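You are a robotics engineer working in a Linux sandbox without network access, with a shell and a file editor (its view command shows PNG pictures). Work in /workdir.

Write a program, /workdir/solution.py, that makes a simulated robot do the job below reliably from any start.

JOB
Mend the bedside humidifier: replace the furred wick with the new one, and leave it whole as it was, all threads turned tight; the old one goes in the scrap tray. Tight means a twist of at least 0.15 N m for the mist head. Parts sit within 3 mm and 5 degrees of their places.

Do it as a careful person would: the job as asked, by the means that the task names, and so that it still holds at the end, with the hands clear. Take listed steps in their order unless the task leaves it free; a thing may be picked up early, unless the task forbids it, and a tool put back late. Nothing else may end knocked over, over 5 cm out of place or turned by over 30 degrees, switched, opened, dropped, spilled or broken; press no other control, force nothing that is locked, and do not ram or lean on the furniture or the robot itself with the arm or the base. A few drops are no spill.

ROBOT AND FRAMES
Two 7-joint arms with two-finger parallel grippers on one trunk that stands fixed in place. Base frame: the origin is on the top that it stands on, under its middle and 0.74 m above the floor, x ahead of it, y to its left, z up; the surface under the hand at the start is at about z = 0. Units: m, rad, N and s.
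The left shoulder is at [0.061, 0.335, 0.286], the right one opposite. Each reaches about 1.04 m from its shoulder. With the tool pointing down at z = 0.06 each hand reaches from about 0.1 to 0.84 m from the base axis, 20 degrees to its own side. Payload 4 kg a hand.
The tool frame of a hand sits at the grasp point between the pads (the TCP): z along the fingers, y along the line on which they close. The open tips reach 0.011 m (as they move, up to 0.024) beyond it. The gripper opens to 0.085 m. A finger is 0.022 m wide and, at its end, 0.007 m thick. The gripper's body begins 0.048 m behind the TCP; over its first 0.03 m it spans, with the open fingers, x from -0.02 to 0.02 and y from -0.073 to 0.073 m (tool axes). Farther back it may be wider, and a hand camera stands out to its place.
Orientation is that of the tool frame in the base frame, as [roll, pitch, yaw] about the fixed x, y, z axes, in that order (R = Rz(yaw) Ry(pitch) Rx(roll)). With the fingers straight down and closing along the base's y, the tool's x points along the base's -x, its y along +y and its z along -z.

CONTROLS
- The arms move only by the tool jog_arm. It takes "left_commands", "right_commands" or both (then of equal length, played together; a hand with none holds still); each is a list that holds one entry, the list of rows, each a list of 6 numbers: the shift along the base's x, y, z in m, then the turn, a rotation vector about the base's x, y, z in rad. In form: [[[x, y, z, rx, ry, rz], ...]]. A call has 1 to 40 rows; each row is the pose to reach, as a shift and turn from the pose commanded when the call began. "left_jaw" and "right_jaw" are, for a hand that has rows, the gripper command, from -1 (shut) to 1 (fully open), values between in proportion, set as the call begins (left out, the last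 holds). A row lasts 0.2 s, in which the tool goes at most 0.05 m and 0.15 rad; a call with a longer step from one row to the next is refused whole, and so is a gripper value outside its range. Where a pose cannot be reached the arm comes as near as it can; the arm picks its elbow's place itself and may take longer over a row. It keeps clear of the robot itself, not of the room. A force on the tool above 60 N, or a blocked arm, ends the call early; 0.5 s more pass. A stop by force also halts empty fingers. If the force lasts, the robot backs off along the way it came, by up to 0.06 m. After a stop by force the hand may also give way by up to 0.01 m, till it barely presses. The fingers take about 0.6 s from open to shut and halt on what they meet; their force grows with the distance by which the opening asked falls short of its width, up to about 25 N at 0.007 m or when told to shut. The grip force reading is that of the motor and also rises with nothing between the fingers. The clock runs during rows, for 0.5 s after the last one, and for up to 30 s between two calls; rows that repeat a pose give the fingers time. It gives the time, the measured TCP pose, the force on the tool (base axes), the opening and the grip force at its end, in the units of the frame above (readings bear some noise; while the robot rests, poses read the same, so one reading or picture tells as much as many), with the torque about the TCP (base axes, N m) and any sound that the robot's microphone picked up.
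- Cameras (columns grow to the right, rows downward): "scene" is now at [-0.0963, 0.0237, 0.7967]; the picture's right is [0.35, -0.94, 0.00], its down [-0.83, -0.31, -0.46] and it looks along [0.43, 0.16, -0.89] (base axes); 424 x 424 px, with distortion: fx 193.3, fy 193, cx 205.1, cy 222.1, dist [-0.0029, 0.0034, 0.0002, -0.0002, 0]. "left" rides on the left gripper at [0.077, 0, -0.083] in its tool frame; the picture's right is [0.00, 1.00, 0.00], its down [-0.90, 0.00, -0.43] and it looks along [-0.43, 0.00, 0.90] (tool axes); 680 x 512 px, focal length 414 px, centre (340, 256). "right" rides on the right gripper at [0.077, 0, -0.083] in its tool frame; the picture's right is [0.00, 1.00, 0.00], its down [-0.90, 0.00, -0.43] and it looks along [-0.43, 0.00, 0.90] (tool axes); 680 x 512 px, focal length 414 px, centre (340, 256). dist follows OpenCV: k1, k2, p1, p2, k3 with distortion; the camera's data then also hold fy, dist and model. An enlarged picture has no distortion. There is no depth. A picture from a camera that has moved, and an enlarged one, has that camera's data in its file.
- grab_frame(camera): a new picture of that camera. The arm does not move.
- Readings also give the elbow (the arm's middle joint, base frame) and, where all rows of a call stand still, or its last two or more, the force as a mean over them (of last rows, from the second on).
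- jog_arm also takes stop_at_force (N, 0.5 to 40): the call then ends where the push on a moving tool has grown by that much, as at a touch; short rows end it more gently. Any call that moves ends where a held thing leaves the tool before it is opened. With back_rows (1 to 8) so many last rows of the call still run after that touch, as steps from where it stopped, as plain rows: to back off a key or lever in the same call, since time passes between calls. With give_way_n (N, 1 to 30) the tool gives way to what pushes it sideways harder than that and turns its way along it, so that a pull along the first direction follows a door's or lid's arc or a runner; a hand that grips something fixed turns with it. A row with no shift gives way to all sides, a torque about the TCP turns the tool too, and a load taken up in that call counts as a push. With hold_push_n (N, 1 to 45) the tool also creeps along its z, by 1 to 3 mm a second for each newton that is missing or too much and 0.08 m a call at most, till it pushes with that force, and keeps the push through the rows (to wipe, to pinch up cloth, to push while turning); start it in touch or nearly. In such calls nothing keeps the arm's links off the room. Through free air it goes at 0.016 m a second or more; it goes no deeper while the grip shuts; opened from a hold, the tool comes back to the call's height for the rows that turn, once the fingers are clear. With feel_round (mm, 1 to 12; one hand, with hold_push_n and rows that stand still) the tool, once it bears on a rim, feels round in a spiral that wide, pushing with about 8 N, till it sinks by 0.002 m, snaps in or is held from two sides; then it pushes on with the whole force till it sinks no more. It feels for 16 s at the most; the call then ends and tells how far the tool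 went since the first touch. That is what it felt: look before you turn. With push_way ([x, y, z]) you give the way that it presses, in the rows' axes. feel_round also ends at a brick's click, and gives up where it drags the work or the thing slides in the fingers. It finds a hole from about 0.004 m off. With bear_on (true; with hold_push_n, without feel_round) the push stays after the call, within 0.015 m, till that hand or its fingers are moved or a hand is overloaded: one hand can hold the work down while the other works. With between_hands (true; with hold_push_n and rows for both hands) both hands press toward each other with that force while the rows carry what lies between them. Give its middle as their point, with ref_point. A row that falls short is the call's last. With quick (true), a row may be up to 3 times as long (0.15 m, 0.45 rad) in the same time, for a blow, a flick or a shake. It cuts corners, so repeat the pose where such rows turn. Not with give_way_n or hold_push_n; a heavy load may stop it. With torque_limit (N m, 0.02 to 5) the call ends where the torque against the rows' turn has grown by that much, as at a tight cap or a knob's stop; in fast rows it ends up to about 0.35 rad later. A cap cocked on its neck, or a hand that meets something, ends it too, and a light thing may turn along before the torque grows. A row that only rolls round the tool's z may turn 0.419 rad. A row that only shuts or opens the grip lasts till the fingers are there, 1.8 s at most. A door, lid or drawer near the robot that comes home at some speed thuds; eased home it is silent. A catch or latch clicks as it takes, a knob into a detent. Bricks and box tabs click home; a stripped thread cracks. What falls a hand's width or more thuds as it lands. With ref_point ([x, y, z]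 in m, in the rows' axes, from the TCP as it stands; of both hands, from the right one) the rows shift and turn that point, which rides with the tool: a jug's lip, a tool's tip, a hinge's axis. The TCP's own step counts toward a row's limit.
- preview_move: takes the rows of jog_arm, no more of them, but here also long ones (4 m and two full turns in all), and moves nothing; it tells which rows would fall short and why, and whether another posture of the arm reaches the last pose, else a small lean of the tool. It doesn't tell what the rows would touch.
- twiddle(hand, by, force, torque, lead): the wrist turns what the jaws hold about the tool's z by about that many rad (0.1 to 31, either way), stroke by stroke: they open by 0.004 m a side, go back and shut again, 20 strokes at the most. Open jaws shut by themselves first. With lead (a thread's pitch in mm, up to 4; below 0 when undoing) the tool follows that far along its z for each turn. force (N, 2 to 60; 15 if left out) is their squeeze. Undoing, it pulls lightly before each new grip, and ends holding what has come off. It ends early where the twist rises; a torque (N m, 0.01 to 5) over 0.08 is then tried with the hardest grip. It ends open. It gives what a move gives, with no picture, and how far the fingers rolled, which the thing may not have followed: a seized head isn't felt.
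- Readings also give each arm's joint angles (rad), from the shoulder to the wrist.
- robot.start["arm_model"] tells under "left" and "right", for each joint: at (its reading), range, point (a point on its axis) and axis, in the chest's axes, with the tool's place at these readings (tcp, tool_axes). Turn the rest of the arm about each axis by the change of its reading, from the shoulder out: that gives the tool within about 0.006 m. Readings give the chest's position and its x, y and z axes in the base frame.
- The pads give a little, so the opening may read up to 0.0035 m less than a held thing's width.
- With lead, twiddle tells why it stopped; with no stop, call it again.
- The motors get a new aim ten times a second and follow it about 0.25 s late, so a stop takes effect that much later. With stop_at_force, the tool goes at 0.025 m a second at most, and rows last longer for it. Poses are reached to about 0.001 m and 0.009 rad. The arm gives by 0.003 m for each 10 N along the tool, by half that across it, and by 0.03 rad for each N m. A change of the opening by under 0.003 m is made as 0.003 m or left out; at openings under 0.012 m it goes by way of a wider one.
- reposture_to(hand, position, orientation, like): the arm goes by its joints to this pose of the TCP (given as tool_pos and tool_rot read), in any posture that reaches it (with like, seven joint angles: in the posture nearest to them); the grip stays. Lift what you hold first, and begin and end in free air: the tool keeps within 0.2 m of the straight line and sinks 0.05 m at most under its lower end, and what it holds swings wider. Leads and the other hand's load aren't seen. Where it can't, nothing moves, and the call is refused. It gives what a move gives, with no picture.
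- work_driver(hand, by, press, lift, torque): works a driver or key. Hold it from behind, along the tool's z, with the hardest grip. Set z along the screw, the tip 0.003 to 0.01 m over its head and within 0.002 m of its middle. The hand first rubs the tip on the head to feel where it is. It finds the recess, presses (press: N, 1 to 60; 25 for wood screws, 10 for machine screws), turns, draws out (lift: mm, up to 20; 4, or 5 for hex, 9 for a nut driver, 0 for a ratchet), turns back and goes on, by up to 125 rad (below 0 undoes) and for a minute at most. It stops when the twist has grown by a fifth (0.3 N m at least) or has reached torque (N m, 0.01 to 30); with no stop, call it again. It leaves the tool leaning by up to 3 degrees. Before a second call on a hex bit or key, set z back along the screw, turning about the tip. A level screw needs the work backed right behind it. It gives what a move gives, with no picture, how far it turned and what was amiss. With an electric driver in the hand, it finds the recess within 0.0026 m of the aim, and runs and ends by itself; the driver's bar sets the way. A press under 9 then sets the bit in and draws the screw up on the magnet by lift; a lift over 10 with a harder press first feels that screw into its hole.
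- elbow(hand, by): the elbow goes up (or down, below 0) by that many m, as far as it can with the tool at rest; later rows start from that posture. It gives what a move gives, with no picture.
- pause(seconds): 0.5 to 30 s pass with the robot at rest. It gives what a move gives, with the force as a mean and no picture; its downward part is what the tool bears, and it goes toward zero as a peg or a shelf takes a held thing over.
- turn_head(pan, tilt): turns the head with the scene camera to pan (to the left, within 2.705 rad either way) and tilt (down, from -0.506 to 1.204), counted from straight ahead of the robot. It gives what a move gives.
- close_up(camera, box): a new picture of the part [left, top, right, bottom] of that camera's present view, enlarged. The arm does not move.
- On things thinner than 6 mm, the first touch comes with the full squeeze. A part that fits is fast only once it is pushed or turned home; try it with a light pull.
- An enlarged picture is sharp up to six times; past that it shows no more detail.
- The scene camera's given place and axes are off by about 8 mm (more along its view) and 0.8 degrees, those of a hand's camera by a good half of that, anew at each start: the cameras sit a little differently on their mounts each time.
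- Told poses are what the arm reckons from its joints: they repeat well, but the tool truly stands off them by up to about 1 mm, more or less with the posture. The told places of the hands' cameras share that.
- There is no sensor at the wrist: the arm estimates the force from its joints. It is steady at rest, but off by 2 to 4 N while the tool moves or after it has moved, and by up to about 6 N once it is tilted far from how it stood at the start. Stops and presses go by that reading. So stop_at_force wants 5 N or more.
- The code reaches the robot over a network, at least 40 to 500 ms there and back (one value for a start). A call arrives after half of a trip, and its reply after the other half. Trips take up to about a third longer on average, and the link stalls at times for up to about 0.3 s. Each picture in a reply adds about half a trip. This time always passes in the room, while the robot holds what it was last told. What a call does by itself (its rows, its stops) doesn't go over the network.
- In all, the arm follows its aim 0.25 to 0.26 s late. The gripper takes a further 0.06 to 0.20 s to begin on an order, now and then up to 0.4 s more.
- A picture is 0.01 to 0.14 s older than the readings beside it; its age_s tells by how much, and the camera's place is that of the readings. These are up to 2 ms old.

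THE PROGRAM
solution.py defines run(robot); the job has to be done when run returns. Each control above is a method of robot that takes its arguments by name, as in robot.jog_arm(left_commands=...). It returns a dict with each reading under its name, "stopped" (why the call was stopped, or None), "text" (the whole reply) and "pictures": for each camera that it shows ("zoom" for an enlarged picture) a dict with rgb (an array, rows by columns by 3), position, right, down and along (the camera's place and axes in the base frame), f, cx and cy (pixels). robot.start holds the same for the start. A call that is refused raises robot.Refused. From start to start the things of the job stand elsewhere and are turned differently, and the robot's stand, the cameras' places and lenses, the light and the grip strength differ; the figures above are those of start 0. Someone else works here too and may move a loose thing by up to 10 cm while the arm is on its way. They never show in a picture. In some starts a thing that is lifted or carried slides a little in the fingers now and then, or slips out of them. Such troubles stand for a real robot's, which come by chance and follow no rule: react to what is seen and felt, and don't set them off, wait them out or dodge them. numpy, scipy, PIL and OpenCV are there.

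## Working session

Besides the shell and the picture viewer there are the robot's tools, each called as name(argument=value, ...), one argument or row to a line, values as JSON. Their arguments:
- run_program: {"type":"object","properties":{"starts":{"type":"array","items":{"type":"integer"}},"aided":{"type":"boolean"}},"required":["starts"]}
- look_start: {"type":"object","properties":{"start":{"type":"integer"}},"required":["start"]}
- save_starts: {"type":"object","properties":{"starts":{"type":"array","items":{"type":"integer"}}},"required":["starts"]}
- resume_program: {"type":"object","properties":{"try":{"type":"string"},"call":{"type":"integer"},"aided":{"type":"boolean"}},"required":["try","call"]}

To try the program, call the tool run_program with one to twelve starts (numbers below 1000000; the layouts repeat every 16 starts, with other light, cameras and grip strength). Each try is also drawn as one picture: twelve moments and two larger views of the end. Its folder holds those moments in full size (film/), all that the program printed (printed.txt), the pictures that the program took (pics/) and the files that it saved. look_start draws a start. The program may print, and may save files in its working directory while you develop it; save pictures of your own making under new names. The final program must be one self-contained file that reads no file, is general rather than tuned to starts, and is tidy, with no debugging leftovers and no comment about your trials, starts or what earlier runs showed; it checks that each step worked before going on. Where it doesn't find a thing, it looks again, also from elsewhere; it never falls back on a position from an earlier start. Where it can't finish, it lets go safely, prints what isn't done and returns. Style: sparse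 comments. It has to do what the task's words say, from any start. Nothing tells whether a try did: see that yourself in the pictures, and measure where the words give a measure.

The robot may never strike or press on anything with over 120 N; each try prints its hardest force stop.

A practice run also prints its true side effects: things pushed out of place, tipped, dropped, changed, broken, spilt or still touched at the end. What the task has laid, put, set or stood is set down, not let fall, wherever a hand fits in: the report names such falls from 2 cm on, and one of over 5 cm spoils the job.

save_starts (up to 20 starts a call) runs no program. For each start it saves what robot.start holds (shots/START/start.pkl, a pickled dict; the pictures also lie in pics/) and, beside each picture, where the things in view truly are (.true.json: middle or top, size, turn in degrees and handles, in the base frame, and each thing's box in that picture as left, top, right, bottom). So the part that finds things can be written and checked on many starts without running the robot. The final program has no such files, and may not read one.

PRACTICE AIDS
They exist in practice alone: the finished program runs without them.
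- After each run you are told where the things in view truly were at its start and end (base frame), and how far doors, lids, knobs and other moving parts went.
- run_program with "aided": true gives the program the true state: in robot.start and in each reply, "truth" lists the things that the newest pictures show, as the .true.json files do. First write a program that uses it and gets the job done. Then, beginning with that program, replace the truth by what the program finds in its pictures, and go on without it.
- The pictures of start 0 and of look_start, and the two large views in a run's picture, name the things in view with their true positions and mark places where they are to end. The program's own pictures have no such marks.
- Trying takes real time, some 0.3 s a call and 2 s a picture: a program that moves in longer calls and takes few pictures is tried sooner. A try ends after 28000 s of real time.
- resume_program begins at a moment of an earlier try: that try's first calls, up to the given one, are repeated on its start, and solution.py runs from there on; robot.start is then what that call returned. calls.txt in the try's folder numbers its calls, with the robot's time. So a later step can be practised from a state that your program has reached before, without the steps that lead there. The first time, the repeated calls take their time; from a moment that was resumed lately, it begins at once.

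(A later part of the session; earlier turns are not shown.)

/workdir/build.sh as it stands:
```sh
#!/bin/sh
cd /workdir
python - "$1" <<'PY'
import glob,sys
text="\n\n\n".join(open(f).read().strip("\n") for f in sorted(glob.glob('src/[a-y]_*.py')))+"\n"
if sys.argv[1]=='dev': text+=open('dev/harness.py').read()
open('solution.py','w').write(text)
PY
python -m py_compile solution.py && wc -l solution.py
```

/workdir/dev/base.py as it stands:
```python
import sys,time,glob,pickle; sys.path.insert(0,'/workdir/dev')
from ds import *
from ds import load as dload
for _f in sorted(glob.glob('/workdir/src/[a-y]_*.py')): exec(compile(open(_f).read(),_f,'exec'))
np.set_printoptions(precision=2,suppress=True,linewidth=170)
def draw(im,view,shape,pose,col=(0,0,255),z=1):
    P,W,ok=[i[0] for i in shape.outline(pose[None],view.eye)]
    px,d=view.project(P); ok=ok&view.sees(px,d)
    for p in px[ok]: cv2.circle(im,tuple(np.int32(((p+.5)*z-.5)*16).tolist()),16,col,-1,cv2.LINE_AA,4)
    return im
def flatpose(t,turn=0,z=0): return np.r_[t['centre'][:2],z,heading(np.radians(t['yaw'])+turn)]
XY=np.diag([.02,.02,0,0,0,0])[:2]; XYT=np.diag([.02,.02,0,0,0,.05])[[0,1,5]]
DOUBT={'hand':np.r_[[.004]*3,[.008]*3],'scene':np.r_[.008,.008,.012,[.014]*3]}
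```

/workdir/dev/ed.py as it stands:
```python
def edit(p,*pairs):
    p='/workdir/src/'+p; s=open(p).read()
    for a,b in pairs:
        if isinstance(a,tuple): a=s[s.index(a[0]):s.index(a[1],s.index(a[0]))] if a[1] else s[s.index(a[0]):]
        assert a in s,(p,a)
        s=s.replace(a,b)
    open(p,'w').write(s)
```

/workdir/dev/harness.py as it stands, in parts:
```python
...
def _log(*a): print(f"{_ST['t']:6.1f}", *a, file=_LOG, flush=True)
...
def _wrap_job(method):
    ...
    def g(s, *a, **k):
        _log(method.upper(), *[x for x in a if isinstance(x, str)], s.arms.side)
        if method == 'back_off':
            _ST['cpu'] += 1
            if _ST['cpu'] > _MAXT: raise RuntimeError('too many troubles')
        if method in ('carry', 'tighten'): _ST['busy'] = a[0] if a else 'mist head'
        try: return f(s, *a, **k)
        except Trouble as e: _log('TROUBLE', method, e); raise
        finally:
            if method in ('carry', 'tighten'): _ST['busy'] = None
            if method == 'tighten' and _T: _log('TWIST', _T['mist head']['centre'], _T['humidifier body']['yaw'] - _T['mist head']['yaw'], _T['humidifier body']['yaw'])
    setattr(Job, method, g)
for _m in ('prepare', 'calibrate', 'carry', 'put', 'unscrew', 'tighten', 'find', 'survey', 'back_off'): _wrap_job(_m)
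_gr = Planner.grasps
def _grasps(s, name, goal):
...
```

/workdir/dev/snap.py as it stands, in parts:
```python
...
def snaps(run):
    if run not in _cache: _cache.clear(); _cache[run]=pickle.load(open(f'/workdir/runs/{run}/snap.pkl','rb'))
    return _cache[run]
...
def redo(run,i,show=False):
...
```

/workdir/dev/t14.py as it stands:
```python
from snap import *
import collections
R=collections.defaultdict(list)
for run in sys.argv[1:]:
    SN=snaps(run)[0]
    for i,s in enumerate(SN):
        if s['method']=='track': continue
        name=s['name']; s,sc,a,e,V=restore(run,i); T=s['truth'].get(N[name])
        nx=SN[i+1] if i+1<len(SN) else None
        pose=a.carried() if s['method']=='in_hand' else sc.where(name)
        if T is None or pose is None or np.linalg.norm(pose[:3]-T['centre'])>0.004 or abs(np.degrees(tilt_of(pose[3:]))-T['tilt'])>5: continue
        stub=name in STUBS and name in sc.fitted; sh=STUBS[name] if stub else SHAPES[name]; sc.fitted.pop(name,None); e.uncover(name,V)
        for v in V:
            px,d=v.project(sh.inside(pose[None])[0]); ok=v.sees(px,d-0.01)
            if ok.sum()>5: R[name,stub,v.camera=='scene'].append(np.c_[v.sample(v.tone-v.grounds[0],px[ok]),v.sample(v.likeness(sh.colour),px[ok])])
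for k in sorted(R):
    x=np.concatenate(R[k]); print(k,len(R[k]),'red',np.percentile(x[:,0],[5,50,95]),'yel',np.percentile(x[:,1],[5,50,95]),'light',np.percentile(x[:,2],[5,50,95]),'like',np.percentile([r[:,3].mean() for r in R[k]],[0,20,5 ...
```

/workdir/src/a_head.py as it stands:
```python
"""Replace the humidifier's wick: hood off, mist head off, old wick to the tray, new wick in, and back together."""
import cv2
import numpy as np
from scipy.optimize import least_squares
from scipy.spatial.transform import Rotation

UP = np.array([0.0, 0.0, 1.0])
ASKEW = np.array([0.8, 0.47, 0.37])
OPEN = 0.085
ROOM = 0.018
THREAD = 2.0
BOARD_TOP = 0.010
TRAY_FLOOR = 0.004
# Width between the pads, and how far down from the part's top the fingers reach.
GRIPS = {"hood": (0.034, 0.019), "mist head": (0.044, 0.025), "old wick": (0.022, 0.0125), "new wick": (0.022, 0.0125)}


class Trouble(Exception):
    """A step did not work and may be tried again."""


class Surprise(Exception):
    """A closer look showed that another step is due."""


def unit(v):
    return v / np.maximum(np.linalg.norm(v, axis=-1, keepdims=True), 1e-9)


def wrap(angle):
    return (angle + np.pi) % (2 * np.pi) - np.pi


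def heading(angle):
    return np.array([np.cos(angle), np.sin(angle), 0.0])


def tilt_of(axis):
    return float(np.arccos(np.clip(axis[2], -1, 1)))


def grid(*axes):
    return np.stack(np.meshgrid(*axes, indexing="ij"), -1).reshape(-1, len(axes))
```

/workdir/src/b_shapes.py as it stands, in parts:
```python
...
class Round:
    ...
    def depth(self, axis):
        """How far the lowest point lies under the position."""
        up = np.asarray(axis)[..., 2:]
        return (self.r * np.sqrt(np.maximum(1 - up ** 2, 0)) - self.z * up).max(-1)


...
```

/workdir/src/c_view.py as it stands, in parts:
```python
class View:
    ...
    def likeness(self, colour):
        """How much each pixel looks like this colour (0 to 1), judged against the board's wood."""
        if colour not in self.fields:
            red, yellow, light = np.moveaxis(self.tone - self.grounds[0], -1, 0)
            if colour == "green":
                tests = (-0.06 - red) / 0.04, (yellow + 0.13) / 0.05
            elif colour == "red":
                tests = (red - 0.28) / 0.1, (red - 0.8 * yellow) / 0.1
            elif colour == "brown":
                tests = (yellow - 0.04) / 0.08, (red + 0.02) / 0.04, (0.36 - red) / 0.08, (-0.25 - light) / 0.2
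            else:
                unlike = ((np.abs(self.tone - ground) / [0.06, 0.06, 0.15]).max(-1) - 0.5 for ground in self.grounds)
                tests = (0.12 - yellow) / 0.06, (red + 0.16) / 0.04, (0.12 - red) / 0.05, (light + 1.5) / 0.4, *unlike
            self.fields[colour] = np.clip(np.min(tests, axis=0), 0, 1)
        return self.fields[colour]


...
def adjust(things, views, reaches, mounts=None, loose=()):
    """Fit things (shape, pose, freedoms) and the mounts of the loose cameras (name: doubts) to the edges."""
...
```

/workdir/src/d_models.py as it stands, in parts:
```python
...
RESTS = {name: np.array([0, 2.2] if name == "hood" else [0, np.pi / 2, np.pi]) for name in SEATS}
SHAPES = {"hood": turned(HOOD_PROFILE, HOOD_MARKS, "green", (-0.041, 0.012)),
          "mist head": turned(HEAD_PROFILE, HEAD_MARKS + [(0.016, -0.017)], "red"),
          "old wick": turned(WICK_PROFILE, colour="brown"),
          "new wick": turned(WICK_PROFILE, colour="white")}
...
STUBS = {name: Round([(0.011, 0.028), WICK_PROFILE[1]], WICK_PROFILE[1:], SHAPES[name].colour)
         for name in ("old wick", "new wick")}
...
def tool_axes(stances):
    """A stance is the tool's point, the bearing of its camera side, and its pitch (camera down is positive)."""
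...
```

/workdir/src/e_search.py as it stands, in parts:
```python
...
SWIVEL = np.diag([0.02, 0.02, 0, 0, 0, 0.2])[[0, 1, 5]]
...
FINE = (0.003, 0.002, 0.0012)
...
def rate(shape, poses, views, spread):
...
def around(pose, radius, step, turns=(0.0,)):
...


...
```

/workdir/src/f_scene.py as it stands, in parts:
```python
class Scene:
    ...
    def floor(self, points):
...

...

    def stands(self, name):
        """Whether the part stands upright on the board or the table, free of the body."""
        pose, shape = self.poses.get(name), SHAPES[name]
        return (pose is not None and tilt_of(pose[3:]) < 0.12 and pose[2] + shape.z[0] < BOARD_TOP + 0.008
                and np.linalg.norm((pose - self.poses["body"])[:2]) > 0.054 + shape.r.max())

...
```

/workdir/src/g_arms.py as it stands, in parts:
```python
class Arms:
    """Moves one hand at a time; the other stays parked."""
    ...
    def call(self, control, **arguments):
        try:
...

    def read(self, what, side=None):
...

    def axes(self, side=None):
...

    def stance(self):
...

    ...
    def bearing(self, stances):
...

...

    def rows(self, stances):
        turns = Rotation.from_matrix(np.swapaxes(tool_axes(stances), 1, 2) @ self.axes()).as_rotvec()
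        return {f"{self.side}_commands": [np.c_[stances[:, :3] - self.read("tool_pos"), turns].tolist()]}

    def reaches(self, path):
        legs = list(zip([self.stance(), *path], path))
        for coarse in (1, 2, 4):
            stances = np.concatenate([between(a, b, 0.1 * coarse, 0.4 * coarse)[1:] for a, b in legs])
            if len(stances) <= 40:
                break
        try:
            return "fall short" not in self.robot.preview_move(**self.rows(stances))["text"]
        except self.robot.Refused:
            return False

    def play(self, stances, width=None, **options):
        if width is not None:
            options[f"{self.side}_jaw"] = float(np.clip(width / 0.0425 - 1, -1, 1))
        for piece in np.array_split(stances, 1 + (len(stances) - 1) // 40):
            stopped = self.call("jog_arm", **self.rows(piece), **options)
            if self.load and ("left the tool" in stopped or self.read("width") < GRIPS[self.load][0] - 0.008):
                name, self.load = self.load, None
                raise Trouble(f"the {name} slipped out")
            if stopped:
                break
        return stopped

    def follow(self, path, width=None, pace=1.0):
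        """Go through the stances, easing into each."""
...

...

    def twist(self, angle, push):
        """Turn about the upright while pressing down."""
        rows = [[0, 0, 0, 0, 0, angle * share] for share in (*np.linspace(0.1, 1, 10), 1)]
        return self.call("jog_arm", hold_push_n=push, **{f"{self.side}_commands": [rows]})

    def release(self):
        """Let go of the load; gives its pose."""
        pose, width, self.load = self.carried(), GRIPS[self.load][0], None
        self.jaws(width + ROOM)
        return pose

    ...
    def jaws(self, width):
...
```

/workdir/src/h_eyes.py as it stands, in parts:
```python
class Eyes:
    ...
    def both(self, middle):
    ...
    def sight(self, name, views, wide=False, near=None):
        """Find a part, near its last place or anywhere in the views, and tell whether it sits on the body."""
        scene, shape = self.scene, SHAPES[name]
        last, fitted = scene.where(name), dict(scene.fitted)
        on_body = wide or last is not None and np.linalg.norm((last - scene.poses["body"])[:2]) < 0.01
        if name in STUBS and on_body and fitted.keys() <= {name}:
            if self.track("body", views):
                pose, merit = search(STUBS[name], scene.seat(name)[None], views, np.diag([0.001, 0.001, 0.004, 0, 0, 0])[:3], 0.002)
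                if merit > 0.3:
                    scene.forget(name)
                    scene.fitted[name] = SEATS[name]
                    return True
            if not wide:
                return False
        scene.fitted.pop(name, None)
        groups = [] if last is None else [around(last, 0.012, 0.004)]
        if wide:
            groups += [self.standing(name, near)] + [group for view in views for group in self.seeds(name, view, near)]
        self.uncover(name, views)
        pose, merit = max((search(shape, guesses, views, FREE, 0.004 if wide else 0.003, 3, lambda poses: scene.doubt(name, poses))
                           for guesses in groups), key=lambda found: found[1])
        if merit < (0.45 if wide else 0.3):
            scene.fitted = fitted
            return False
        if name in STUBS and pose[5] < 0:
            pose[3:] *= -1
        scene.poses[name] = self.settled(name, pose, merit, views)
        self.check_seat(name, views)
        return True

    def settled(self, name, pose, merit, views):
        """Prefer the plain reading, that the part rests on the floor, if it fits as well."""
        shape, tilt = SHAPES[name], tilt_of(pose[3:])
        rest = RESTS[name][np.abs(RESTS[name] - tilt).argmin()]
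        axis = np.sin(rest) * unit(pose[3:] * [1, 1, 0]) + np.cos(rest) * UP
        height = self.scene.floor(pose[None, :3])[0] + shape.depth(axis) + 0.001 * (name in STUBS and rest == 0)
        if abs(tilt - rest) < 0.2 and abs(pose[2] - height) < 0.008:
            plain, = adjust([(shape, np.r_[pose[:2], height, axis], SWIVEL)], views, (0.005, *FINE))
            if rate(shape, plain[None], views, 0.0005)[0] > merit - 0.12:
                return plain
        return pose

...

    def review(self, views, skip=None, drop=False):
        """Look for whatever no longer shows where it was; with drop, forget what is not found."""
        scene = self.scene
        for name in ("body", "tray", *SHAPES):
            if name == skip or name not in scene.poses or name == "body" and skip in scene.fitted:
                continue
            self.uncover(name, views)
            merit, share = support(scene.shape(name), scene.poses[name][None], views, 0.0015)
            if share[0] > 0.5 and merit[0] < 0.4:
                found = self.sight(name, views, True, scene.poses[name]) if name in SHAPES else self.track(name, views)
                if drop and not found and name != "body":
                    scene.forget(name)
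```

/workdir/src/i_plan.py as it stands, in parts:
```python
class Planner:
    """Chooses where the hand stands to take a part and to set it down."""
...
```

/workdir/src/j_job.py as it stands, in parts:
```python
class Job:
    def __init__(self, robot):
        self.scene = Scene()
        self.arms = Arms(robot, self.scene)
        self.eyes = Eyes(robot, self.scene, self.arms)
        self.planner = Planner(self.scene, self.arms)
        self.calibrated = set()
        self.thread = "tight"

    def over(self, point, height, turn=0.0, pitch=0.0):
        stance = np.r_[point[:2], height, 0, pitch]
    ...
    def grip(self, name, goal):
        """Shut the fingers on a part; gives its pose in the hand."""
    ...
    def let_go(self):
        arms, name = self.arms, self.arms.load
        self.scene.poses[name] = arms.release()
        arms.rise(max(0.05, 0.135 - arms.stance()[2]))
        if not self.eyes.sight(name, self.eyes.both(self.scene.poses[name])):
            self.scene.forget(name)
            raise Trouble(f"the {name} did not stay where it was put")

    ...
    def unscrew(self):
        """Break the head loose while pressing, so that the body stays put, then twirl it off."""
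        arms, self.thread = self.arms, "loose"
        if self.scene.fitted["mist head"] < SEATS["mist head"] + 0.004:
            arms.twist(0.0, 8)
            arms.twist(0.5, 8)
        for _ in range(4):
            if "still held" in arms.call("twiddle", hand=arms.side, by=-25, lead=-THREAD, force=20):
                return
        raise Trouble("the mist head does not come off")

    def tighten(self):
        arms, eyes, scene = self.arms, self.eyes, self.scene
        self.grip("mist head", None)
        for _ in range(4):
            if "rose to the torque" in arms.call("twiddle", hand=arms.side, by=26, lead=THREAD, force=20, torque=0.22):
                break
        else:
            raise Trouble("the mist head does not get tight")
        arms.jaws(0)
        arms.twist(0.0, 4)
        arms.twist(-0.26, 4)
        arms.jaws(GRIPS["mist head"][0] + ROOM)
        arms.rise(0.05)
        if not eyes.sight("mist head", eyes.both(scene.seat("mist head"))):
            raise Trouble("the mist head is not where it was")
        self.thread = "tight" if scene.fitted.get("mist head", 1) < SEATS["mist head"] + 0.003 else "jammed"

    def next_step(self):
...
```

```bash
cd /workdir/dev; cat > e10.py <<'E'
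from ed import edit
edit('g_arms.py',
(('    def rows(self, stances):','    def reaches('),'''    def rows(self, stances):
        turns = Rotation.from_matrix(np.swapaxes(tool_axes(stances), 1, 2) @ self.axes()).as_rotvec()
        for before, turn in zip(turns, turns[1:]):
            if np.linalg.norm(turn - before) > np.pi:
                turn -= 2 * np.pi * unit(turn)
        return {f"{self.side}_commands": [np.c_[stances[:, :3] - self.read("tool_pos"), turns].tolist()]}

'''),
('''        for piece in np.array_split(stances, 1 + (len(stances) - 1) // 40):
''','''        most = 40 if np.ptp(stances[:, 3]) < 2.6 else 18
        for piece in np.array_split(stances, 1 + (len(stances) - 1) // most):
'''),
(('    def twist(self, angle, push):','    def release('),'''    def twist(self, angle, push):
        """Turn about the upright while pressing down; gives the twist that the hand bears after it."""
        rows = [[0, 0, 0, 0, 0, turn] for turn in np.linspace(0, angle, 2 + int(abs(angle) / 0.05))[1:]]
        self.call("jog_arm", hold_push_n=push, **{f"{self.side}_commands": [rows + rows[-1:] * (1 if angle else 8)]})
        return self.read("wrist_torque")[2]

'''))
edit('a_head.py',('THREAD = 2.0\n','THREAD_PITCH, THREAD_ANGLE = 2.0, 6 * np.pi\n'))
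edit('j_job.py',
('''        self.thread = "tight"

''','''        self.thread, self.undone = "tight", 0.0

'''),
('arms, self.thread = self.arms, "loose"','arms, self.thread, self.undone = self.arms, "loose", THREAD_ANGLE'),
('lead=-THREAD,','lead=-THREAD_PITCH,'),
(('    def tighten(self):','        arms.jaws(GRIPS["mist head"][0] + ROOM)'),'''    def tighten(self):
        arms, eyes, scene = self.arms, self.eyes, self.scene
        self.grip("mist head", None)
        for _ in range(4):
            stopped = arms.call("twiddle", hand=arms.side, by=max(self.undone - 0.8, 0.1), lead=THREAD_PITCH, force=20, torque=0.22)
            self.undone -= arms.now["fingers rolled"]
            if stopped or self.undone < 1.1:
                break
        start = arms.stance()
        start[3] = arms.bearing(start) + 0.8
        arms.follow([start])
        arms.jaws(0)
        arms.twist(0.0, 10)
        while self.undone > -0.7:
            arms.twist(-0.14, 10)
            self.undone -= 0.14
'''))
edit('j_job.py',
('''        if not self.eyes.sight(name, self.eyes.both(self.scene.poses[name])):
''','''        last = self.scene.poses[name]
        views = self.eyes.both(last)
        if not (self.eyes.sight(name, views) or self.eyes.sight(name, views, wide=True, near=last)):
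'''))
edit('h_eyes.py',
('''        groups = [] if last is None else [around(last, 0.012, 0.004)]
''','''        groups = [] if last is None else [around(last, 0.012, 0.004)]
        if last is not None and name not in fitted and np.abs(scene.rest(name, last) - last).max() > 0.05:
            groups.append(around(scene.rest(name, last), 0.02, 0.004))
'''),
(('        shape, tilt = SHAPES[name], tilt_of(pose[3:])\n        rest =','            if rate(shape, plain'),'''        shape, plain = SHAPES[name], self.scene.rest(name, pose)
        if np.linalg.norm(plain[3:] - pose[3:]) < 0.2 and abs(plain[2] - pose[2]) < 0.015:
            plain, = adjust([(shape, plain, SWIVEL)], views, (0.008, 0.005, *FINE))
'''),
('''> 0.5


    def review''','''> 0.5

    def review'''))
edit('f_scene.py',
('''    def stands(self, name):''','''    def rest(self, name, pose):
        """The nearest pose in which the part rests on the floor."""
        tilt = RESTS[name][np.abs(RESTS[name] - tilt_of(pose[3:])).argmin()]
        axis = np.sin(tilt) * unit(pose[3:] * [1, 1, 0]) + np.cos(tilt) * UP
        height = self.floor(pose[None, :3])[0] + SHAPES[name].depth(axis) + 0.001 * (name in STUBS and tilt == 0)
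        return np.r_[pose[:2], height, axis]

    def stands(self, name):'''))
E
python e10.py; cd ..; python - <<'E'
s=open('dev/harness.py').read()
s=s.replace("_gr = Planner.grasps","""_tw = Arms.twist
def _twist(s, angle, push):
    r = _tw(s, angle, push)
    if _T: _log('   PIECE', angle, 'Tz', r, 'head', _T['mist head']['yaw'], 'body', _T['humidifier body']['yaw'], 'rel', (_T['humidifier body']['yaw'] - _T['mist head']['yaw']) % 360, 'Fz', s.read('wrist_force')[2])
    return r
Arms.twist = _twist
_gr = Planner.grasps""")
s=s.replace("""        if method in ('carry', 'tighten'): _ST['busy']""","""        if method in ('tighten', 'unscrew') and _T: _log('   REST rel', (_T['humidifier body']['yaw'] - _T['mist head']['yaw']) % 360, 'body', _T['humidifier body']['yaw'])
        if method in ('carry', 'tighten'): _ST['busy']""")
open('dev/harness.py','w').write(s)
E
python dev/t14.py 014_start0 014_start1 014_start2 014_start14 014_start7 014_start15 012_start9 012_start11 012_start6 012_start21 012_start24 012_start29 2>&1 | grep wick
```

```text
(no output)
```

```bash
cd /workdir; python dev/t14.py 014_start0 014_start1 014_start2 014_start14 014_start7 014_start15 013_start0 013_start1 013_start2 013_start14 2>&1 | tail -12; python dev/t14.py 012_start9 2>&1 | tail -3
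```

```text
('hood', False, False) 47 red [-0.19 -0.15  0.2 ] yel [-0.03  0.03  0.27] light [-1.67 -0.64 -0.1 ] like [0.   0.73 0.77]
('hood', False, True) 47 red [-0.19 -0.15  0.18] yel [-0.01  0.03  0.26] light [-1.37 -0.74 -0.1 ] like [0.72 0.79 0.85]
('mist head', False, False) 85 red [0.37 0.53 0.58] yel [0.12 0.43 0.55] light [-1.38 -0.99 -0.48] like [0.9  0.92 0.96]
('mist head', False, True) 81 red [0.38 0.53 0.57] yel [0.14 0.42 0.57] light [-1.35 -1.13 -0.55] like [0.8  0.93 0.94]
('new wick', False, False) 12 red [-0.08 -0.02  0.07] yel [-0.21 -0.12 -0.04] light [-1.31 -0.34 -0.09] like [0.32 0.65 0.74]
('new wick', False, True) 12 red [-0.07 -0.03  0.  ] yel [-0.16 -0.11 -0.05] light [-1.72 -0.44 -0.19] like [0.43 0.67 0.9 ]
('old wick', False, False) 6 red [0.09 0.11 0.16] yel [0.12 0.18 0.22] light [-1.44 -0.6  -0.28] like [0.45 0.79 0.85]
('old wick', False, True) 4 red [0.09 0.1  0.12] yel [0.16 0.19 0.24] light [-0.88 -0.33 -0.14] like [0.36 0.47 0.54]
('old wick', True, False) 5 red [0.09 0.11 0.19] yel [0.14 0.17 0.26] light [-1.21 -0.39 -0.26] like [0.22 0.4  0.79]
('old wick', True, True) 3 red [0.09 0.1  0.15] yel [0.16 0.18 0.31] light [-1.14 -0.37 -0.24] like [0.28 0.42 0.64]
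    if run not in _cache: _cache.clear(); _cache[run]=pickle.load(open(f'/workdir/runs/{run}/snap.pkl','rb'))
                                                                  ~~~~^^^^^^^^^^^^^^^^^^^^^^^^^^^^^^^^^^^^^^
FileNotFoundError: [Errno 2] No such file or directory: '/workdir/runs/012_start9/snap.pkl'
```

```bash
cd /workdir/dev; cat > e11.py <<'E'
from ed import edit
edit('c_view.py',
(('            elif colour == "brown":','            self.fields[colour] = np.clip'),'''            else:
                tests = [(np.abs(self.tone - ground) / [0.06, 0.06, 0.15]).max(-1) - 0.5 for ground in self.grounds]
                if colour == "brown":
                    tests += (yellow - 0.05) / 0.08, (red - 0.02) / 0.06, (0.36 - red) / 0.08, (0.05 - light) / 0.2
                else:
                    tests += (0.12 - yellow) / 0.06, (red + 0.16) / 0.04, (0.12 - red) / 0.05, (light + 1.7) / 0.4
'''))
E
python e11.py; cd ..; python dev/t14.py 014_start0 014_start1 014_start2 014_start14 014_start7 014_start15 013_start0 013_start1 013_start2 013_start14 2>&1 | grep wick
cat > dev/t16.py <<'E'
from snap import *
bad=0;n=0
for run in sys.argv[1:]:
    for i,s in enumerate(snaps(run)[0]):
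        if os.environ.get('ONLY') and os.environ['ONLY'] not in s['name']: continue
        l,r,err,_=redo(run,i); n+=1
        if os.environ.get('ALL') or r is False or err is None or (np.abs(err).max()>3 and i>2): print(l)
print(n)
E
ONLY="old wick" ALL=1 python dev/t16.py 014_start1 014_start2 014_start14 014_start7 014_start15 013_start14
```

```text
('new wick', False, False) 12 red [-0.08 -0.02  0.07] yel [-0.21 -0.12 -0.04] light [-1.31 -0.34 -0.09] like [0.41 0.66 0.79]
('new wick', False, True) 12 red [-0.07 -0.03  0.  ] yel [-0.16 -0.11 -0.05] light [-1.72 -0.44 -0.19] like [0.47 0.67 0.92]
('old wick', False, False) 6 red [0.09 0.11 0.16] yel [0.12 0.18 0.22] light [-1.44 -0.6  -0.28] like [0.83 1.   1.  ]
('old wick', False, True) 4 red [0.09 0.1  0.12] yel [0.16 0.19 0.24] light [-0.88 -0.33 -0.14] like [0.95 0.98 1.  ]
('old wick', True, False) 5 red [0.09 0.11 0.19] yel [0.14 0.17 0.26] light [-1.21 -0.39 -0.26] like [1. 1. 1.]
('old wick', True, True) 3 red [0.09 0.1  0.15] yel [0.16 0.18 0.31] light [-1.14 -0.37 -0.24] like [0.99 0.99 1.  ]
014_start1[10] sight old wick () [] True [0.79, 0.72] err [0. 2. 0.] tilt 0/0 fitted 0.2s
014_start1[12] in_hand old wick () [] None [0.87] err [ 0.8  2.1 -0.4] tilt 73/74  0.2s
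014_start1[14] sight old wick () [] True [0.87, 0.65] err [-0.3  0.9  0. ] tilt 90/90  0.4s
014_start2[10] sight old wick () [] True [0.82, 0.7] err [-1.   0.6  0. ] tilt 0/0 fitted 0.2s
014_start2[12] in_hand old wick () [] None [0.83] err [ 1.7  1.5 -3.4] tilt 71/74  0.2s
014_start2[14] sight old wick () [] True [0.75, 0.63] err [-0.1 -1.   0. ] tilt 90/90  0.4s
014_start2[16] sight old wick () ['wide'] True [0.79, 0.78, 0.78, 0.35, 0.15] err [-0.3 -0.5  0. ] tilt 90/90  1.4s
014_start14[10] sight old wick () [] True [0.77, 0.61] err [-0.5  0.5  0. ] tilt 0/0 fitted 0.2s
014_start14[12] in_hand old wick () [] None [0.84] err [-0.9 -0.3 -1. ] tilt 76/74  0.2s
014_start14[14] in_hand old wick () [] None [0.82] err [-1.4 -0.  -2. ] tilt 75/73  0.2s
014_start14[16] sight old wick () [] True [0.83, 0.78] err [-1.3  0.4  0. ] tilt 90/90  0.4s
014_start7[10] sight old wick () [] True [0.78, 0.68] err [-0.2  0.7  0. ] tilt 0/0 fitted 0.2s
014_start7[12] in_hand old wick () [] None [0.82] err [-0.5 -0.6 -1.6] tilt 75/74  0.2s
014_start7[14] sight old wick () [] True [0.87, 0.84] err [-0.5 -0.9  0. ] tilt 90/90  0.4s
014_start15[16] sight old wick () [] True [0.81, 0.79] err [-1.5 -0.6  0. ] tilt 0/0 fitted 0.2s
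014_start15[18] in_hand old wick () [] None [0.76] err [-0.9 -0.3  0.7] tilt 74/74  0.2s
014_start15[20] sight old wick () [] True [0.77, 0.61] err [-0.9  0.1  0. ] tilt 90/90  0.4s
013_start14[9] sight old wick () ['wide'] False [0.64, 0.4, 0.29, 0.27, 0.16] err None tilt 0/None fitted 1.3s
18
```

```bash
cd /workdir; ./build.sh dev
```

```text
Sorry: IndentationError: unexpected indent (solution.py, line 1537)
```

run_program(
  starts=[0,15,3,4,5,6,8,9],
  aided=true,
)

```text
start 0: the program crashed; ended at 0 s after 0 calls; force stops 0; side effects: none; picture: runs/015_start0/film.png
truly, at the start (base frame, m): humidifier body middle [0.338, 0.161, 0.056], turned -131.0 degrees; new wick middle [0.106, 0.075, 0.053], turned -115.0 degrees; humidifier hood middle [0.338, 0.161, 0.119], turned -131.0 degrees; mist head middle [0.338, 0.161, 0.105], turned -131.0 degrees; scrap tray inside top [0.399, 0.382, 0.014], turned -122.0 degrees; humidifier leaflet middle [0.618, 0.001, 0.133], turned -135.0 degrees; scrap tray middle [0.399, 0.382, 0.023], turned -122.0 degrees; humidifier parts board middle [0.33, 0.196, 0.016], turned -122.0 degrees
truly, at the end (base frame, m): humidifier body middle [0.338, 0.161, 0.056], turned -131.0 degrees; new wick middle [0.106, 0.075, 0.053], turned -115.0 degrees; humidifier hood middle [0.338, 0.161, 0.119], turned -131.0 degrees; mist head middle [0.338, 0.161, 0.105], turned -131.0 degrees; scrap tray inside top [0.399, 0.382, 0.014], turned -122.0 degrees; humidifier leaflet middle [0.618, 0.001, 0.133], turned -135.0 degrees; scrap tray middle [0.399, 0.382, 0.023], turned -122.0 degrees; humidifier parts board middle [0.33, 0.196, 0.016], turned -122.0 degrees
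Traceback (most recent call last):
  File "solution.py", line 1537
    if method == 'tighten' and _T: _log('TWIST', _T['mist head']['centre'], _T['humidifier body']['yaw'] - _T['mist head']['yaw'], _T['humidifier body']['yaw'])
IndentationError: unexpected indent

start 15: the program crashed; ended at 0 s after 0 calls; force stops 0; side effects: none; picture: runs/015_start15/film.png
truly, at the start (base frame, m): humidifier body middle [0.327, 0.325, 0.056], turned -109.0 degrees; new wick middle [0.251, 0.076, 0.053], turned 8.0 degrees; humidifier hood middle [0.327, 0.325, 0.119], turned -109.0 degrees; scrap tray inside top [0.455, 0.431, 0.014], turned -127.0 degrees; humidifier leaflet middle [0.517, -0.086, 0.133], turned -141.0 degrees; scrap tray middle [0.455, 0.431, 0.023], turned -127.0 degrees; humidifier parts board middle [0.368, 0.252, 0.016], turned -127.0 degrees
truly, at the end (base frame, m): humidifier body middle [0.327, 0.325, 0.056], turned -109.0 degrees; new wick middle [0.251, 0.076, 0.053], turned 8.0 degrees; humidifier hood middle [0.327, 0.325, 0.119], turned -109.0 degrees; scrap tray inside top [0.455, 0.431, 0.014], turned -127.0 degrees; humidifier leaflet middle [0.517, -0.086, 0.133], turned -141.0 degrees; scrap tray middle [0.455, 0.431, 0.023], turned -127.0 degrees; humidifier parts board middle [0.368, 0.252, 0.016], turned -127.0 degrees
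Traceback (most recent call last):
  File "solution.py", line 1537
    if method == 'tighten' and _T: _log('TWIST', _T['mist head']['centre'], _T['humidifier body']['yaw'] - _T['mist head']['yaw'], _T['humidifier body']['yaw'])
IndentationError: unexpected indent

start 3: the program crashed; ended at 0 s after 0 calls; force stops 0; side effects: none; picture: runs/015_start3/film.png
truly, at the start (base frame, m): humidifier body middle [0.264, 0.084, 0.056], turned -133.0 degrees; new wick middle [0.265, -0.169, 0.053], turned -66.0 degrees; humidifier hood middle [0.264, 0.084, 0.119], turned -133.0 degrees; scrap tray inside top [0.244, 0.24, 0.014], turned -85.0 degrees; humidifier leaflet middle [0.595, -0.007, 0.133], turned -89.0 degrees; humidifier parts board middle [0.3, 0.049, 0.016], turned -85.0 degrees; scrap tray middle [0.244, 0.24, 0.023], turned -85.0 degrees
truly, at the end (base frame, m): humidifier body middle [0.264, 0.084, 0.056], turned -133.0 degrees; new wick middle [0.265, -0.169, 0.053], turned -66.0 degrees; humidifier hood middle [0.264, 0.084, 0.119], turned -133.0 degrees; scrap tray inside top [0.244, 0.24, 0.014], turned -85.0 degrees; humidifier leaflet middle [0.595, -0.007, 0.133], turned -89.0 degrees; humidifier parts board middle [0.3, 0.049, 0.016], turned -85.0 degrees; scrap tray middle [0.244, 0.24, 0.023], turned -85.0 degrees
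Traceback (most recent call last):
  File "solution.py", line 1537
    if method == 'tighten' and _T: _log('TWIST', _T['mist head']['centre'], _T['humidifier body']['yaw'] - _T['mist head']['yaw'], _T['humidifier body']['yaw'])
IndentationError: unexpected indent

start 4: the program crashed; ended at 0 s after 0 calls; force stops 0; side effects: none; picture: runs/015_start4/film.png
truly, at the start (base frame, m): humidifier body middle [0.265, 0.038, 0.056], turned -105.0 degrees; new wick middle [0.301, -0.167, 0.053], turned -101.0 degrees; humidifier hood middle [0.265, 0.038, 0.119], turned -105.0 degrees; mist head middle [0.265, 0.038, 0.105], turned -105.0 degrees; scrap tray inside top [0.283, 0.202, 0.014], turned -93.0 degrees; humidifier leaflet middle [0.614, -0.063, 0.133], turned -94.0 degrees; humidifier parts board middle [0.311, 0.005, 0.016], turned -93.0 degrees; scrap tray middle [0.283, 0.202, 0.023], turned -93.0 degrees
truly, at the end (base frame, m): humidifier body middle [0.265, 0.038, 0.056], turned -105.0 degrees; new wick middle [0.301, -0.167, 0.053], turned -101.0 degrees; humidifier hood middle [0.265, 0.038, 0.119], turned -105.0 degrees; mist head middle [0.265, 0.038, 0.105], turned -105.0 degrees; scrap tray inside top [0.283, 0.202, 0.014], turned -93.0 degrees; humidifier leaflet middle [0.614, -0.063, 0.133], turned -94.0 degrees; humidifier parts board middle [0.311, 0.005, 0.016], turned -93.0 degrees; scrap tray middle [0.283, 0.202, 0.023], turned -93.0 degrees
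Traceback (most recent call last):
  File "solution.py", line 1537
    if method == 'tighten' and _T: _log('TWIST', _T['mist head']['centre'], _T['humidifier body']['yaw'] - _T['mist head']['yaw'], _T['humidifier body']['yaw'])
IndentationError: unexpected indent

start 5: the program crashed; ended at 0 s after 0 calls; force stops 0; side effects: none; picture: runs/015_start5/film.png
truly, at the start (base frame, m): humidifier body middle [0.271, -0.075, 0.056], turned -115.0 degrees; new wick middle [0.206, -0.204, 0.053], turned 43.0 degrees; humidifier hood middle [0.271, -0.075, 0.119], turned -115.0 degrees; mist head middle [0.271, -0.075, 0.105], turned -115.0 degrees; scrap tray inside top [0.299, 0.159, 0.014], turned -97.0 degrees; scrap tray middle [0.299, 0.159, 0.023], turned -97.0 degrees; humidifier parts board middle [0.314, -0.039, 0.016], turned -97.0 degrees; humidifier leaflet middle [0.624, 0.029, 0.133], turned -88.0 degrees
truly, at the end (base frame, m): humidifier body middle [0.271, -0.075, 0.056], turned -115.0 degrees; new wick middle [0.206, -0.204, 0.053], turned 43.0 degrees; humidifier hood middle [0.271, -0.075, 0.119], turned -115.0 degrees; mist head middle [0.271, -0.075, 0.105], turned -115.0 degrees; scrap tray inside top [0.299, 0.159, 0.014], turned -97.0 degrees; scrap tray middle [0.299, 0.159, 0.023], turned -97.0 degrees; humidifier parts board middle [0.314, -0.039, 0.016], turned -97.0 degrees; humidifier leaflet middle [0.624, 0.029, 0.133], turned -88.0 degrees
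Traceback (most recent call last):
  File "solution.py", line 1537
    if method == 'tighten' and _T: _log('TWIST', _T['mist head']['centre'], _T['humidifier body']['yaw'] - _T['mist head']['yaw'], _T['humidifier body']['yaw'])
IndentationError: unexpected indent

start 6: the program crashed; ended at 0 s after 0 calls; force stops 0; side effects: none; picture: runs/015_start6/film.png
truly, at the start (base frame, m): humidifier body middle [0.398, -0.04, 0.056], turned -86.0 degrees; new wick middle [0.209, -0.073, 0.053], turned 70.0 degrees; humidifier hood middle [0.398, -0.04, 0.119], turned -86.0 degrees; mist head middle [0.398, -0.04, 0.105], turned -86.0 degrees; scrap tray inside top [0.251, 0.069, 0.014], turned 61.0 degrees; humidifier leaflet middle [0.637, -0.07, 0.133], turned -91.0 degrees; scrap tray middle [0.251, 0.069, 0.023], turned 61.0 degrees; humidifier parts board middle [0.339, 0.005, 0.016], turned -96.0 degrees
truly, at the end (base frame, m): humidifier body middle [0.398, -0.04, 0.056], turned -86.0 degrees; new wick middle [0.209, -0.073, 0.053], turned 70.0 degrees; humidifier hood middle [0.398, -0.04, 0.119], turned -86.0 degrees; mist head middle [0.398, -0.04, 0.105], turned -86.0 degrees; scrap tray inside top [0.251, 0.069, 0.014], turned 61.0 degrees; humidifier leaflet middle [0.637, -0.07, 0.133], turned -91.0 degrees; scrap tray middle [0.251, 0.069, 0.023], turned 61.0 degrees; humidifier parts board middle [0.339, 0.005, 0.016], turned -96.0 degrees
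Traceback (most recent call last):
  File "solution.py", line 1537
    if method == 'tighten' and _T: _log('TWIST', _T['mist head']['centre'], _T['humidifier body']['yaw'] - _T['mist head']['yaw'], _T['humidifier body']['yaw'])
IndentationError: unexpected indent

start 8: the program crashed; ended at 0 s after 0 calls; force stops 0; side effects: none; picture: runs/015_start8/film.png
truly, at the start (base frame, m): humidifier body middle [0.258, 0.04, 0.056], turned -74.0 degrees; new wick middle [0.221, -0.216, 0.053], turned 100.0 degrees; humidifier hood middle [0.258, 0.04, 0.119], turned -74.0 degrees; scrap tray inside top [0.281, 0.216, 0.014], turned -91.0 degrees; scrap tray middle [0.281, 0.216, 0.023], turned -91.0 degrees; humidifier leaflet middle [0.614, 0.179, 0.133], turned -90.0 degrees; humidifier parts board middle [0.317, 0.02, 0.016], turned -91.0 degrees
truly, at the end (base frame, m): humidifier body middle [0.258, 0.04, 0.056], turned -74.0 degrees; new wick middle [0.221, -0.216, 0.053], turned 100.0 degrees; humidifier hood middle [0.258, 0.04, 0.119], turned -74.0 degrees; scrap tray inside top [0.281, 0.216, 0.014], turned -91.0 degrees; scrap tray middle [0.281, 0.216, 0.023], turned -91.0 degrees; humidifier leaflet middle [0.614, 0.179, 0.133], turned -90.0 degrees; humidifier parts board middle [0.317, 0.02, 0.016], turned -91.0 degrees
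Traceback (most recent call last):
  File "solution.py", line 1537
    if method == 'tighten' and _T: _log('TWIST', _T['mist head']['centre'], _T['humidifier body']['yaw'] - _T['mist head']['yaw'], _T['humidifier body']['yaw'])
IndentationError: unexpected indent

start 9: the program crashed; ended at 0 s after 0 calls; force stops 0; side effects: none; picture: runs/015_start9/film.png
truly, at the start (base frame, m): humidifier body middle [0.386, -0.011, 0.056], turned -46.0 degrees; new wick middle [0.235, -0.166, 0.053], turned 150.0 degrees; humidifier hood middle [0.386, -0.011, 0.119], turned -46.0 degrees; mist head middle [0.386, -0.011, 0.105], turned -46.0 degrees; scrap tray inside top [0.302, 0.159, 0.014], turned -91.0 degrees; humidifier leaflet middle [0.636, -0.092, 0.133], turned -90.0 degrees; scrap tray middle [0.302, 0.159, 0.023], turned -91.0 degrees; humidifier parts board middle [0.338, -0.036, 0.016], turned -91.0 degrees
truly, at the end (base frame, m): humidifier body middle [0.386, -0.011, 0.056], turned -46.0 degrees; new wick middle [0.235, -0.166, 0.053], turned 150.0 degrees; humidifier hood middle [0.386, -0.011, 0.119], turned -46.0 degrees; mist head middle [0.386, -0.011, 0.105], turned -46.0 degrees; scrap tray inside top [0.302, 0.159, 0.014], turned -91.0 degrees; humidifier leaflet middle [0.636, -0.092, 0.133], turned -90.0 degrees; scrap tray middle [0.302, 0.159, 0.023], turned -91.0 degrees; humidifier parts board middle [0.338, -0.036, 0.016], turned -91.0 degrees
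Traceback (most recent call last):
  File "solution.py", line 1537
    if method == 'tighten' and _T: _log('TWIST', _T['mist head']['centre'], _T['humidifier body']['yaw'] - _T['mist head']['yaw'], _T['humidifier body']['yaw'])
IndentationError: unexpected indent
```

```bash
cd /workdir; python - <<'E'
s=open('dev/harness.py').read()
a=s.index("        finally:\n"); b=s.index("            if method == 'tighten' and _T: _log('TWIST'")
s=s[:a]+"        finally:\n            if method in ('carry', 'tighten'): _ST['busy'] = None\n"+s[b:]
open('dev/harness.py','w').write(s)
E
grep -n -A16 "^def _wrap_job" dev/harness.py | cut -c1-150; ./build.sh dev; rm -rf runs/015_*
```

```text
59:def _wrap_job(method):
60-    f = getattr(Job, method)
61-    def g(s, *a, **k):
62-        _log(method.upper(), *[x for x in a if isinstance(x, str)], s.arms.side)
63-        if method == 'back_off':
64-            _ST['cpu'] += 1
65-            if _ST['cpu'] > _MAXT: raise RuntimeError('too many troubles')
66-        if method in ('tighten', 'unscrew') and _T: _log('   REST rel', (_T['humidifier body']['yaw'] - _T['mist head']['yaw']) % 360, 'body', _T['
67-        if method in ('carry', 'tighten'): _ST['busy'] = a[0] if a else 'mist head'
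68-        try: return f(s, *a, **k)
69-        except Trouble as e: _log('TROUBLE', method, e); raise
70-        finally:
71-            if method in ('carry', 'tighten'): _ST['busy'] = None
72-            if method == 'tighten' and _T: _log('TWIST', _T['mist head']['centre'], _T['humidifier body']['yaw'] - _T['mist head']['yaw'], _T['humi
73-    setattr(Job, method, g)
74-for _m in ('prepare', 'calibrate', 'carry', 'put', 'unscrew', 'tighten', 'find', 'survey', 'back_off'): _wrap_job(_m)
75-_tw = Arms.twist
1559 solution.py
```

run_program(
  starts=[0,15,3,4,5,6,8,9],
  aided=true,
)

```text
start 0: the program ran to its end; ended at 507 s after 182 calls; force stops 0; side effects: none; picture: runs/016_start0/film.png
truly, at the start (base frame, m): humidifier body middle [0.338, 0.161, 0.056], turned -131.0 degrees; new wick middle [0.106, 0.075, 0.053], turned -115.0 degrees; humidifier hood middle [0.338, 0.161, 0.119], turned -131.0 degrees; mist head middle [0.338, 0.161, 0.105], turned -131.0 degrees; scrap tray inside top [0.399, 0.382, 0.014], turned -122.0 degrees; humidifier leaflet middle [0.618, 0.001, 0.133], turned -135.0 degrees; scrap tray middle [0.399, 0.382, 0.023], turned -122.0 degrees; humidifier parts board middle [0.33, 0.196, 0.016], turned -122.0 degrees
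truly, at the end (base frame, m): humidifier body middle [0.339, 0.162, 0.056], turned -153.0 degrees; humidifier hood middle [0.339, 0.162, 0.119], turned -132.0 degrees; mist head middle [0.339, 0.162, 0.105], turned 9.0 degrees; furred wick middle [0.4, 0.384, 0.025], turned -37.0 degrees; scrap tray inside top [0.399, 0.382, 0.014], turned -122.0 degrees; scrap tray middle [0.399, 0.382, 0.023], turned -122.0 degrees
The wick is replaced, the mist head is tight and the hood is back on.

start 15: the program ran to its end; ended at 461 s after 183 calls; force stops 0; side effects: none; picture: runs/016_start15/film.png
truly, at the start (base frame, m): humidifier body middle [0.327, 0.325, 0.056], turned -109.0 degrees; new wick middle [0.251, 0.076, 0.053], turned 8.0 degrees; humidifier hood middle [0.327, 0.325, 0.119], turned -109.0 degrees; scrap tray inside top [0.455, 0.431, 0.014], turned -127.0 degrees; humidifier leaflet middle [0.517, -0.086, 0.133], turned -141.0 degrees; scrap tray middle [0.455, 0.431, 0.023], turned -127.0 degrees; humidifier parts board middle [0.368, 0.252, 0.016], turned -127.0 degrees
truly, at the end (base frame, m): humidifier body middle [0.328, 0.324, 0.056], turned -111.0 degrees; humidifier hood middle [0.328, 0.324, 0.119], turned -113.0 degrees; mist head middle [0.328, 0.324, 0.105], turned 93.0 degrees; furred wick middle [0.454, 0.442, 0.025], turned -18.0 degrees; scrap tray inside top [0.455, 0.431, 0.014], turned -127.0 degrees; scrap tray middle [0.455, 0.431, 0.023], turned -127.0 degrees
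The wick is replaced, the mist head is tight and the hood is back on.

start 3: the program ran to its end; ended at 415 s after 118 calls; force stops 0; side effects: none; picture: runs/016_start3/film.png
truly, at the start (base frame, m): humidifier body middle [0.264, 0.084, 0.056], turned -133.0 degrees; new wick middle [0.265, -0.169, 0.053], turned -66.0 degrees; humidifier hood middle [0.264, 0.084, 0.119], turned -133.0 degrees; scrap tray inside top [0.244, 0.24, 0.014], turned -85.0 degrees; humidifier leaflet middle [0.595, -0.007, 0.133], turned -89.0 degrees; humidifier parts board middle [0.3, 0.049, 0.016], turned -85.0 degrees; scrap tray middle [0.244, 0.24, 0.023], turned -85.0 degrees
truly, at the end (base frame, m): humidifier body middle [0.264, 0.084, 0.056], turned -133.0 degrees; new wick middle [0.265, -0.169, 0.053], turned -66.0 degrees; humidifier hood middle [0.385, 0.005, 0.051], turned -132.0 degrees; mist head middle [0.373, 0.144, 0.027], turned 48.0 degrees; furred wick middle [0.264, 0.084, 0.075], turned -132.0 degrees; humidifier parts board middle [0.301, 0.049, 0.016], turned -85.0 degrees; scrap tray middle [0.244, 0.24, 0.023], turned -85.0 degrees; humidifier leaflet middle [0.595, -0.007, 0.133], turned -89.0 degrees
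the old wick is not where it was; looking again
the old wick is not where it was; looking again
the old wick is not where it was; looking again
the old wick is not where it was; looking again
le "solution.py", line 1529, in g
    if _ST['cpu'] > _MAXT: raise RuntimeError('too many troubles')
                           ^^^^^^^^^^^^^^^^^^^^^^^^^^^^^^^^^^^^^^^
RuntimeError: too many troubles

start 4: the program ran to its end; ended at 486 s after 183 calls; force stops 0; side effects: none; picture: runs/016_start4/film.png
truly, at the start (base frame, m): humidifier body middle [0.265, 0.038, 0.056], turned -105.0 degrees; new wick middle [0.301, -0.167, 0.053], turned -101.0 degrees; humidifier hood middle [0.265, 0.038, 0.119], turned -105.0 degrees; mist head middle [0.265, 0.038, 0.105], turned -105.0 degrees; scrap tray inside top [0.283, 0.202, 0.014], turned -93.0 degrees; humidifier leaflet middle [0.614, -0.063, 0.133], turned -94.0 degrees; humidifier parts board middle [0.311, 0.005, 0.016], turned -93.0 degrees; scrap tray middle [0.283, 0.202, 0.023], turned -93.0 degrees
truly, at the end (base frame, m): humidifier body middle [0.265, 0.04, 0.056], turned -121.0 degrees; humidifier hood middle [0.265, 0.04, 0.119], turned -105.0 degrees; mist head middle [0.265, 0.04, 0.105], turned 99.0 degrees; furred wick middle [0.272, 0.202, 0.025], turned -22.0 degrees; scrap tray inside top [0.283, 0.202, 0.014], turned -93.0 degrees
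The wick is replaced, the mist head is tight and the hood is back on.

start 5: the program ran to its end; ended at 579 s after 266 calls; force stops 0; side effects: hm collar is still touched; picture: runs/016_start5/film.png
truly, at the start (base frame, m): humidifier body middle [0.271, -0.075, 0.056], turned -115.0 degrees; new wick middle [0.206, -0.204, 0.053], turned 43.0 degrees; humidifier hood middle [0.271, -0.075, 0.119], turned -115.0 degrees; mist head middle [0.271, -0.075, 0.105], turned -115.0 degrees; scrap tray inside top [0.299, 0.159, 0.014], turned -97.0 degrees; scrap tray middle [0.299, 0.159, 0.023], turned -97.0 degrees; humidifier parts board middle [0.314, -0.039, 0.016], turned -97.0 degrees; humidifier leaflet middle [0.624, 0.029, 0.133], turned -88.0 degrees
truly, at the end (base frame, m): humidifier body middle [0.279, -0.076, 0.056], turned -89.0 degrees; new wick middle [0.279, -0.076, 0.075], turned 43.0 degrees; humidifier hood middle [0.402, 0.01, 0.051], turned -118.0 degrees; mist head middle [0.28, -0.074, 0.149], turned 101.0 degrees; furred wick middle [0.292, 0.157, 0.025], turned -31.0 degrees; scrap tray inside top [0.299, 0.159, 0.014], turned -97.0 degrees; humidifier parts board middle [0.314, -0.04, 0.016], turned -97.0 degrees; scrap tray middle [0.299, 0.159, 0.023], turned -97.0 degrees; humidifier leaflet middle [0.624, 0.029, 0.133], turned -88.0 degrees
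the hood slipped out; looking again
the mist head slipped out; looking again
the mist head does not go down; looking again
the mist head does not go down; looking again
le "solution.py", line 1529, in g
    if _ST['cpu'] > _MAXT: raise RuntimeError('too many troubles')
                           ^^^^^^^^^^^^^^^^^^^^^^^^^^^^^^^^^^^^^^^
RuntimeError: too many troubles

start 6: the program ran to its end; ended at 514 s after 183 calls; force stops 0; side effects: none; picture: runs/016_start6/film.png
truly, at the start (base frame, m): humidifier body middle [0.398, -0.04, 0.056], turned -86.0 degrees; new wick middle [0.209, -0.073, 0.053], turned 70.0 degrees; humidifier hood middle [0.398, -0.04, 0.119], turned -86.0 degrees; mist head middle [0.398, -0.04, 0.105], turned -86.0 degrees; scrap tray inside top [0.251, 0.069, 0.014], turned 61.0 degrees; humidifier leaflet middle [0.637, -0.07, 0.133], turned -91.0 degrees; scrap tray middle [0.251, 0.069, 0.023], turned 61.0 degrees; humidifier parts board middle [0.339, 0.005, 0.016], turned -96.0 degrees
truly, at the end (base frame, m): humidifier body middle [0.398, -0.04, 0.056], turned -86.0 degrees; humidifier hood middle [0.399, -0.041, 0.119], turned -86.0 degrees; mist head middle [0.398, -0.04, 0.105], turned -91.0 degrees; furred wick middle [0.251, 0.078, 0.025], turned -170.0 degrees; scrap tray inside top [0.251, 0.069, 0.014], turned 61.0 degrees
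The wick is replaced, the mist head is tight and the hood is back on.

start 8: the program ran to its end; ended at 531 s after 180 calls; force stops 0; side effects: none; picture: runs/016_start8/film.png
truly, at the start (base frame, m): humidifier body middle [0.258, 0.04, 0.056], turned -74.0 degrees; new wick middle [0.221, -0.216, 0.053], turned 100.0 degrees; humidifier hood middle [0.258, 0.04, 0.119], turned -74.0 degrees; scrap tray inside top [0.281, 0.216, 0.014], turned -91.0 degrees; scrap tray middle [0.281, 0.216, 0.023], turned -91.0 degrees; humidifier leaflet middle [0.614, 0.179, 0.133], turned -90.0 degrees; humidifier parts board middle [0.317, 0.02, 0.016], turned -91.0 degrees
truly, at the end (base frame, m): humidifier body middle [0.26, 0.039, 0.056], turned -83.0 degrees; humidifier hood middle [0.26, 0.039, 0.119], turned -74.0 degrees; mist head middle [0.26, 0.039, 0.105], turned -50.0 degrees; furred wick middle [0.28, 0.218, 0.025], turned -12.0 degrees; scrap tray inside top [0.281, 0.216, 0.014], turned -91.0 degrees
The wick is replaced, the mist head is tight and the hood is back on.

start 9: the program ran to its end; ended at 491 s after 188 calls; force stops 0; side effects: none; picture: runs/016_start9/film.png
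truly, at the start (base frame, m): humidifier body middle [0.386, -0.011, 0.056], turned -46.0 degrees; new wick middle [0.235, -0.166, 0.053], turned 150.0 degrees; humidifier hood middle [0.386, -0.011, 0.119], turned -46.0 degrees; mist head middle [0.386, -0.011, 0.105], turned -46.0 degrees; scrap tray inside top [0.302, 0.159, 0.014], turned -91.0 degrees; humidifier leaflet middle [0.636, -0.092, 0.133], turned -90.0 degrees; scrap tray middle [0.302, 0.159, 0.023], turned -91.0 degrees; humidifier parts board middle [0.338, -0.036, 0.016], turned -91.0 degrees
truly, at the end (base frame, m): humidifier body middle [0.387, -0.012, 0.056], turned -71.0 degrees; humidifier hood middle [0.387, -0.012, 0.119], turned -46.0 degrees; mist head middle [0.387, -0.012, 0.105], turned 107.0 degrees; furred wick middle [0.305, 0.159, 0.025], turned -17.0 degrees; scrap tray inside top [0.302, 0.159, 0.014], turned -91.0 degrees
The wick is replaced, the mist head is tight and the hood is back on.
```

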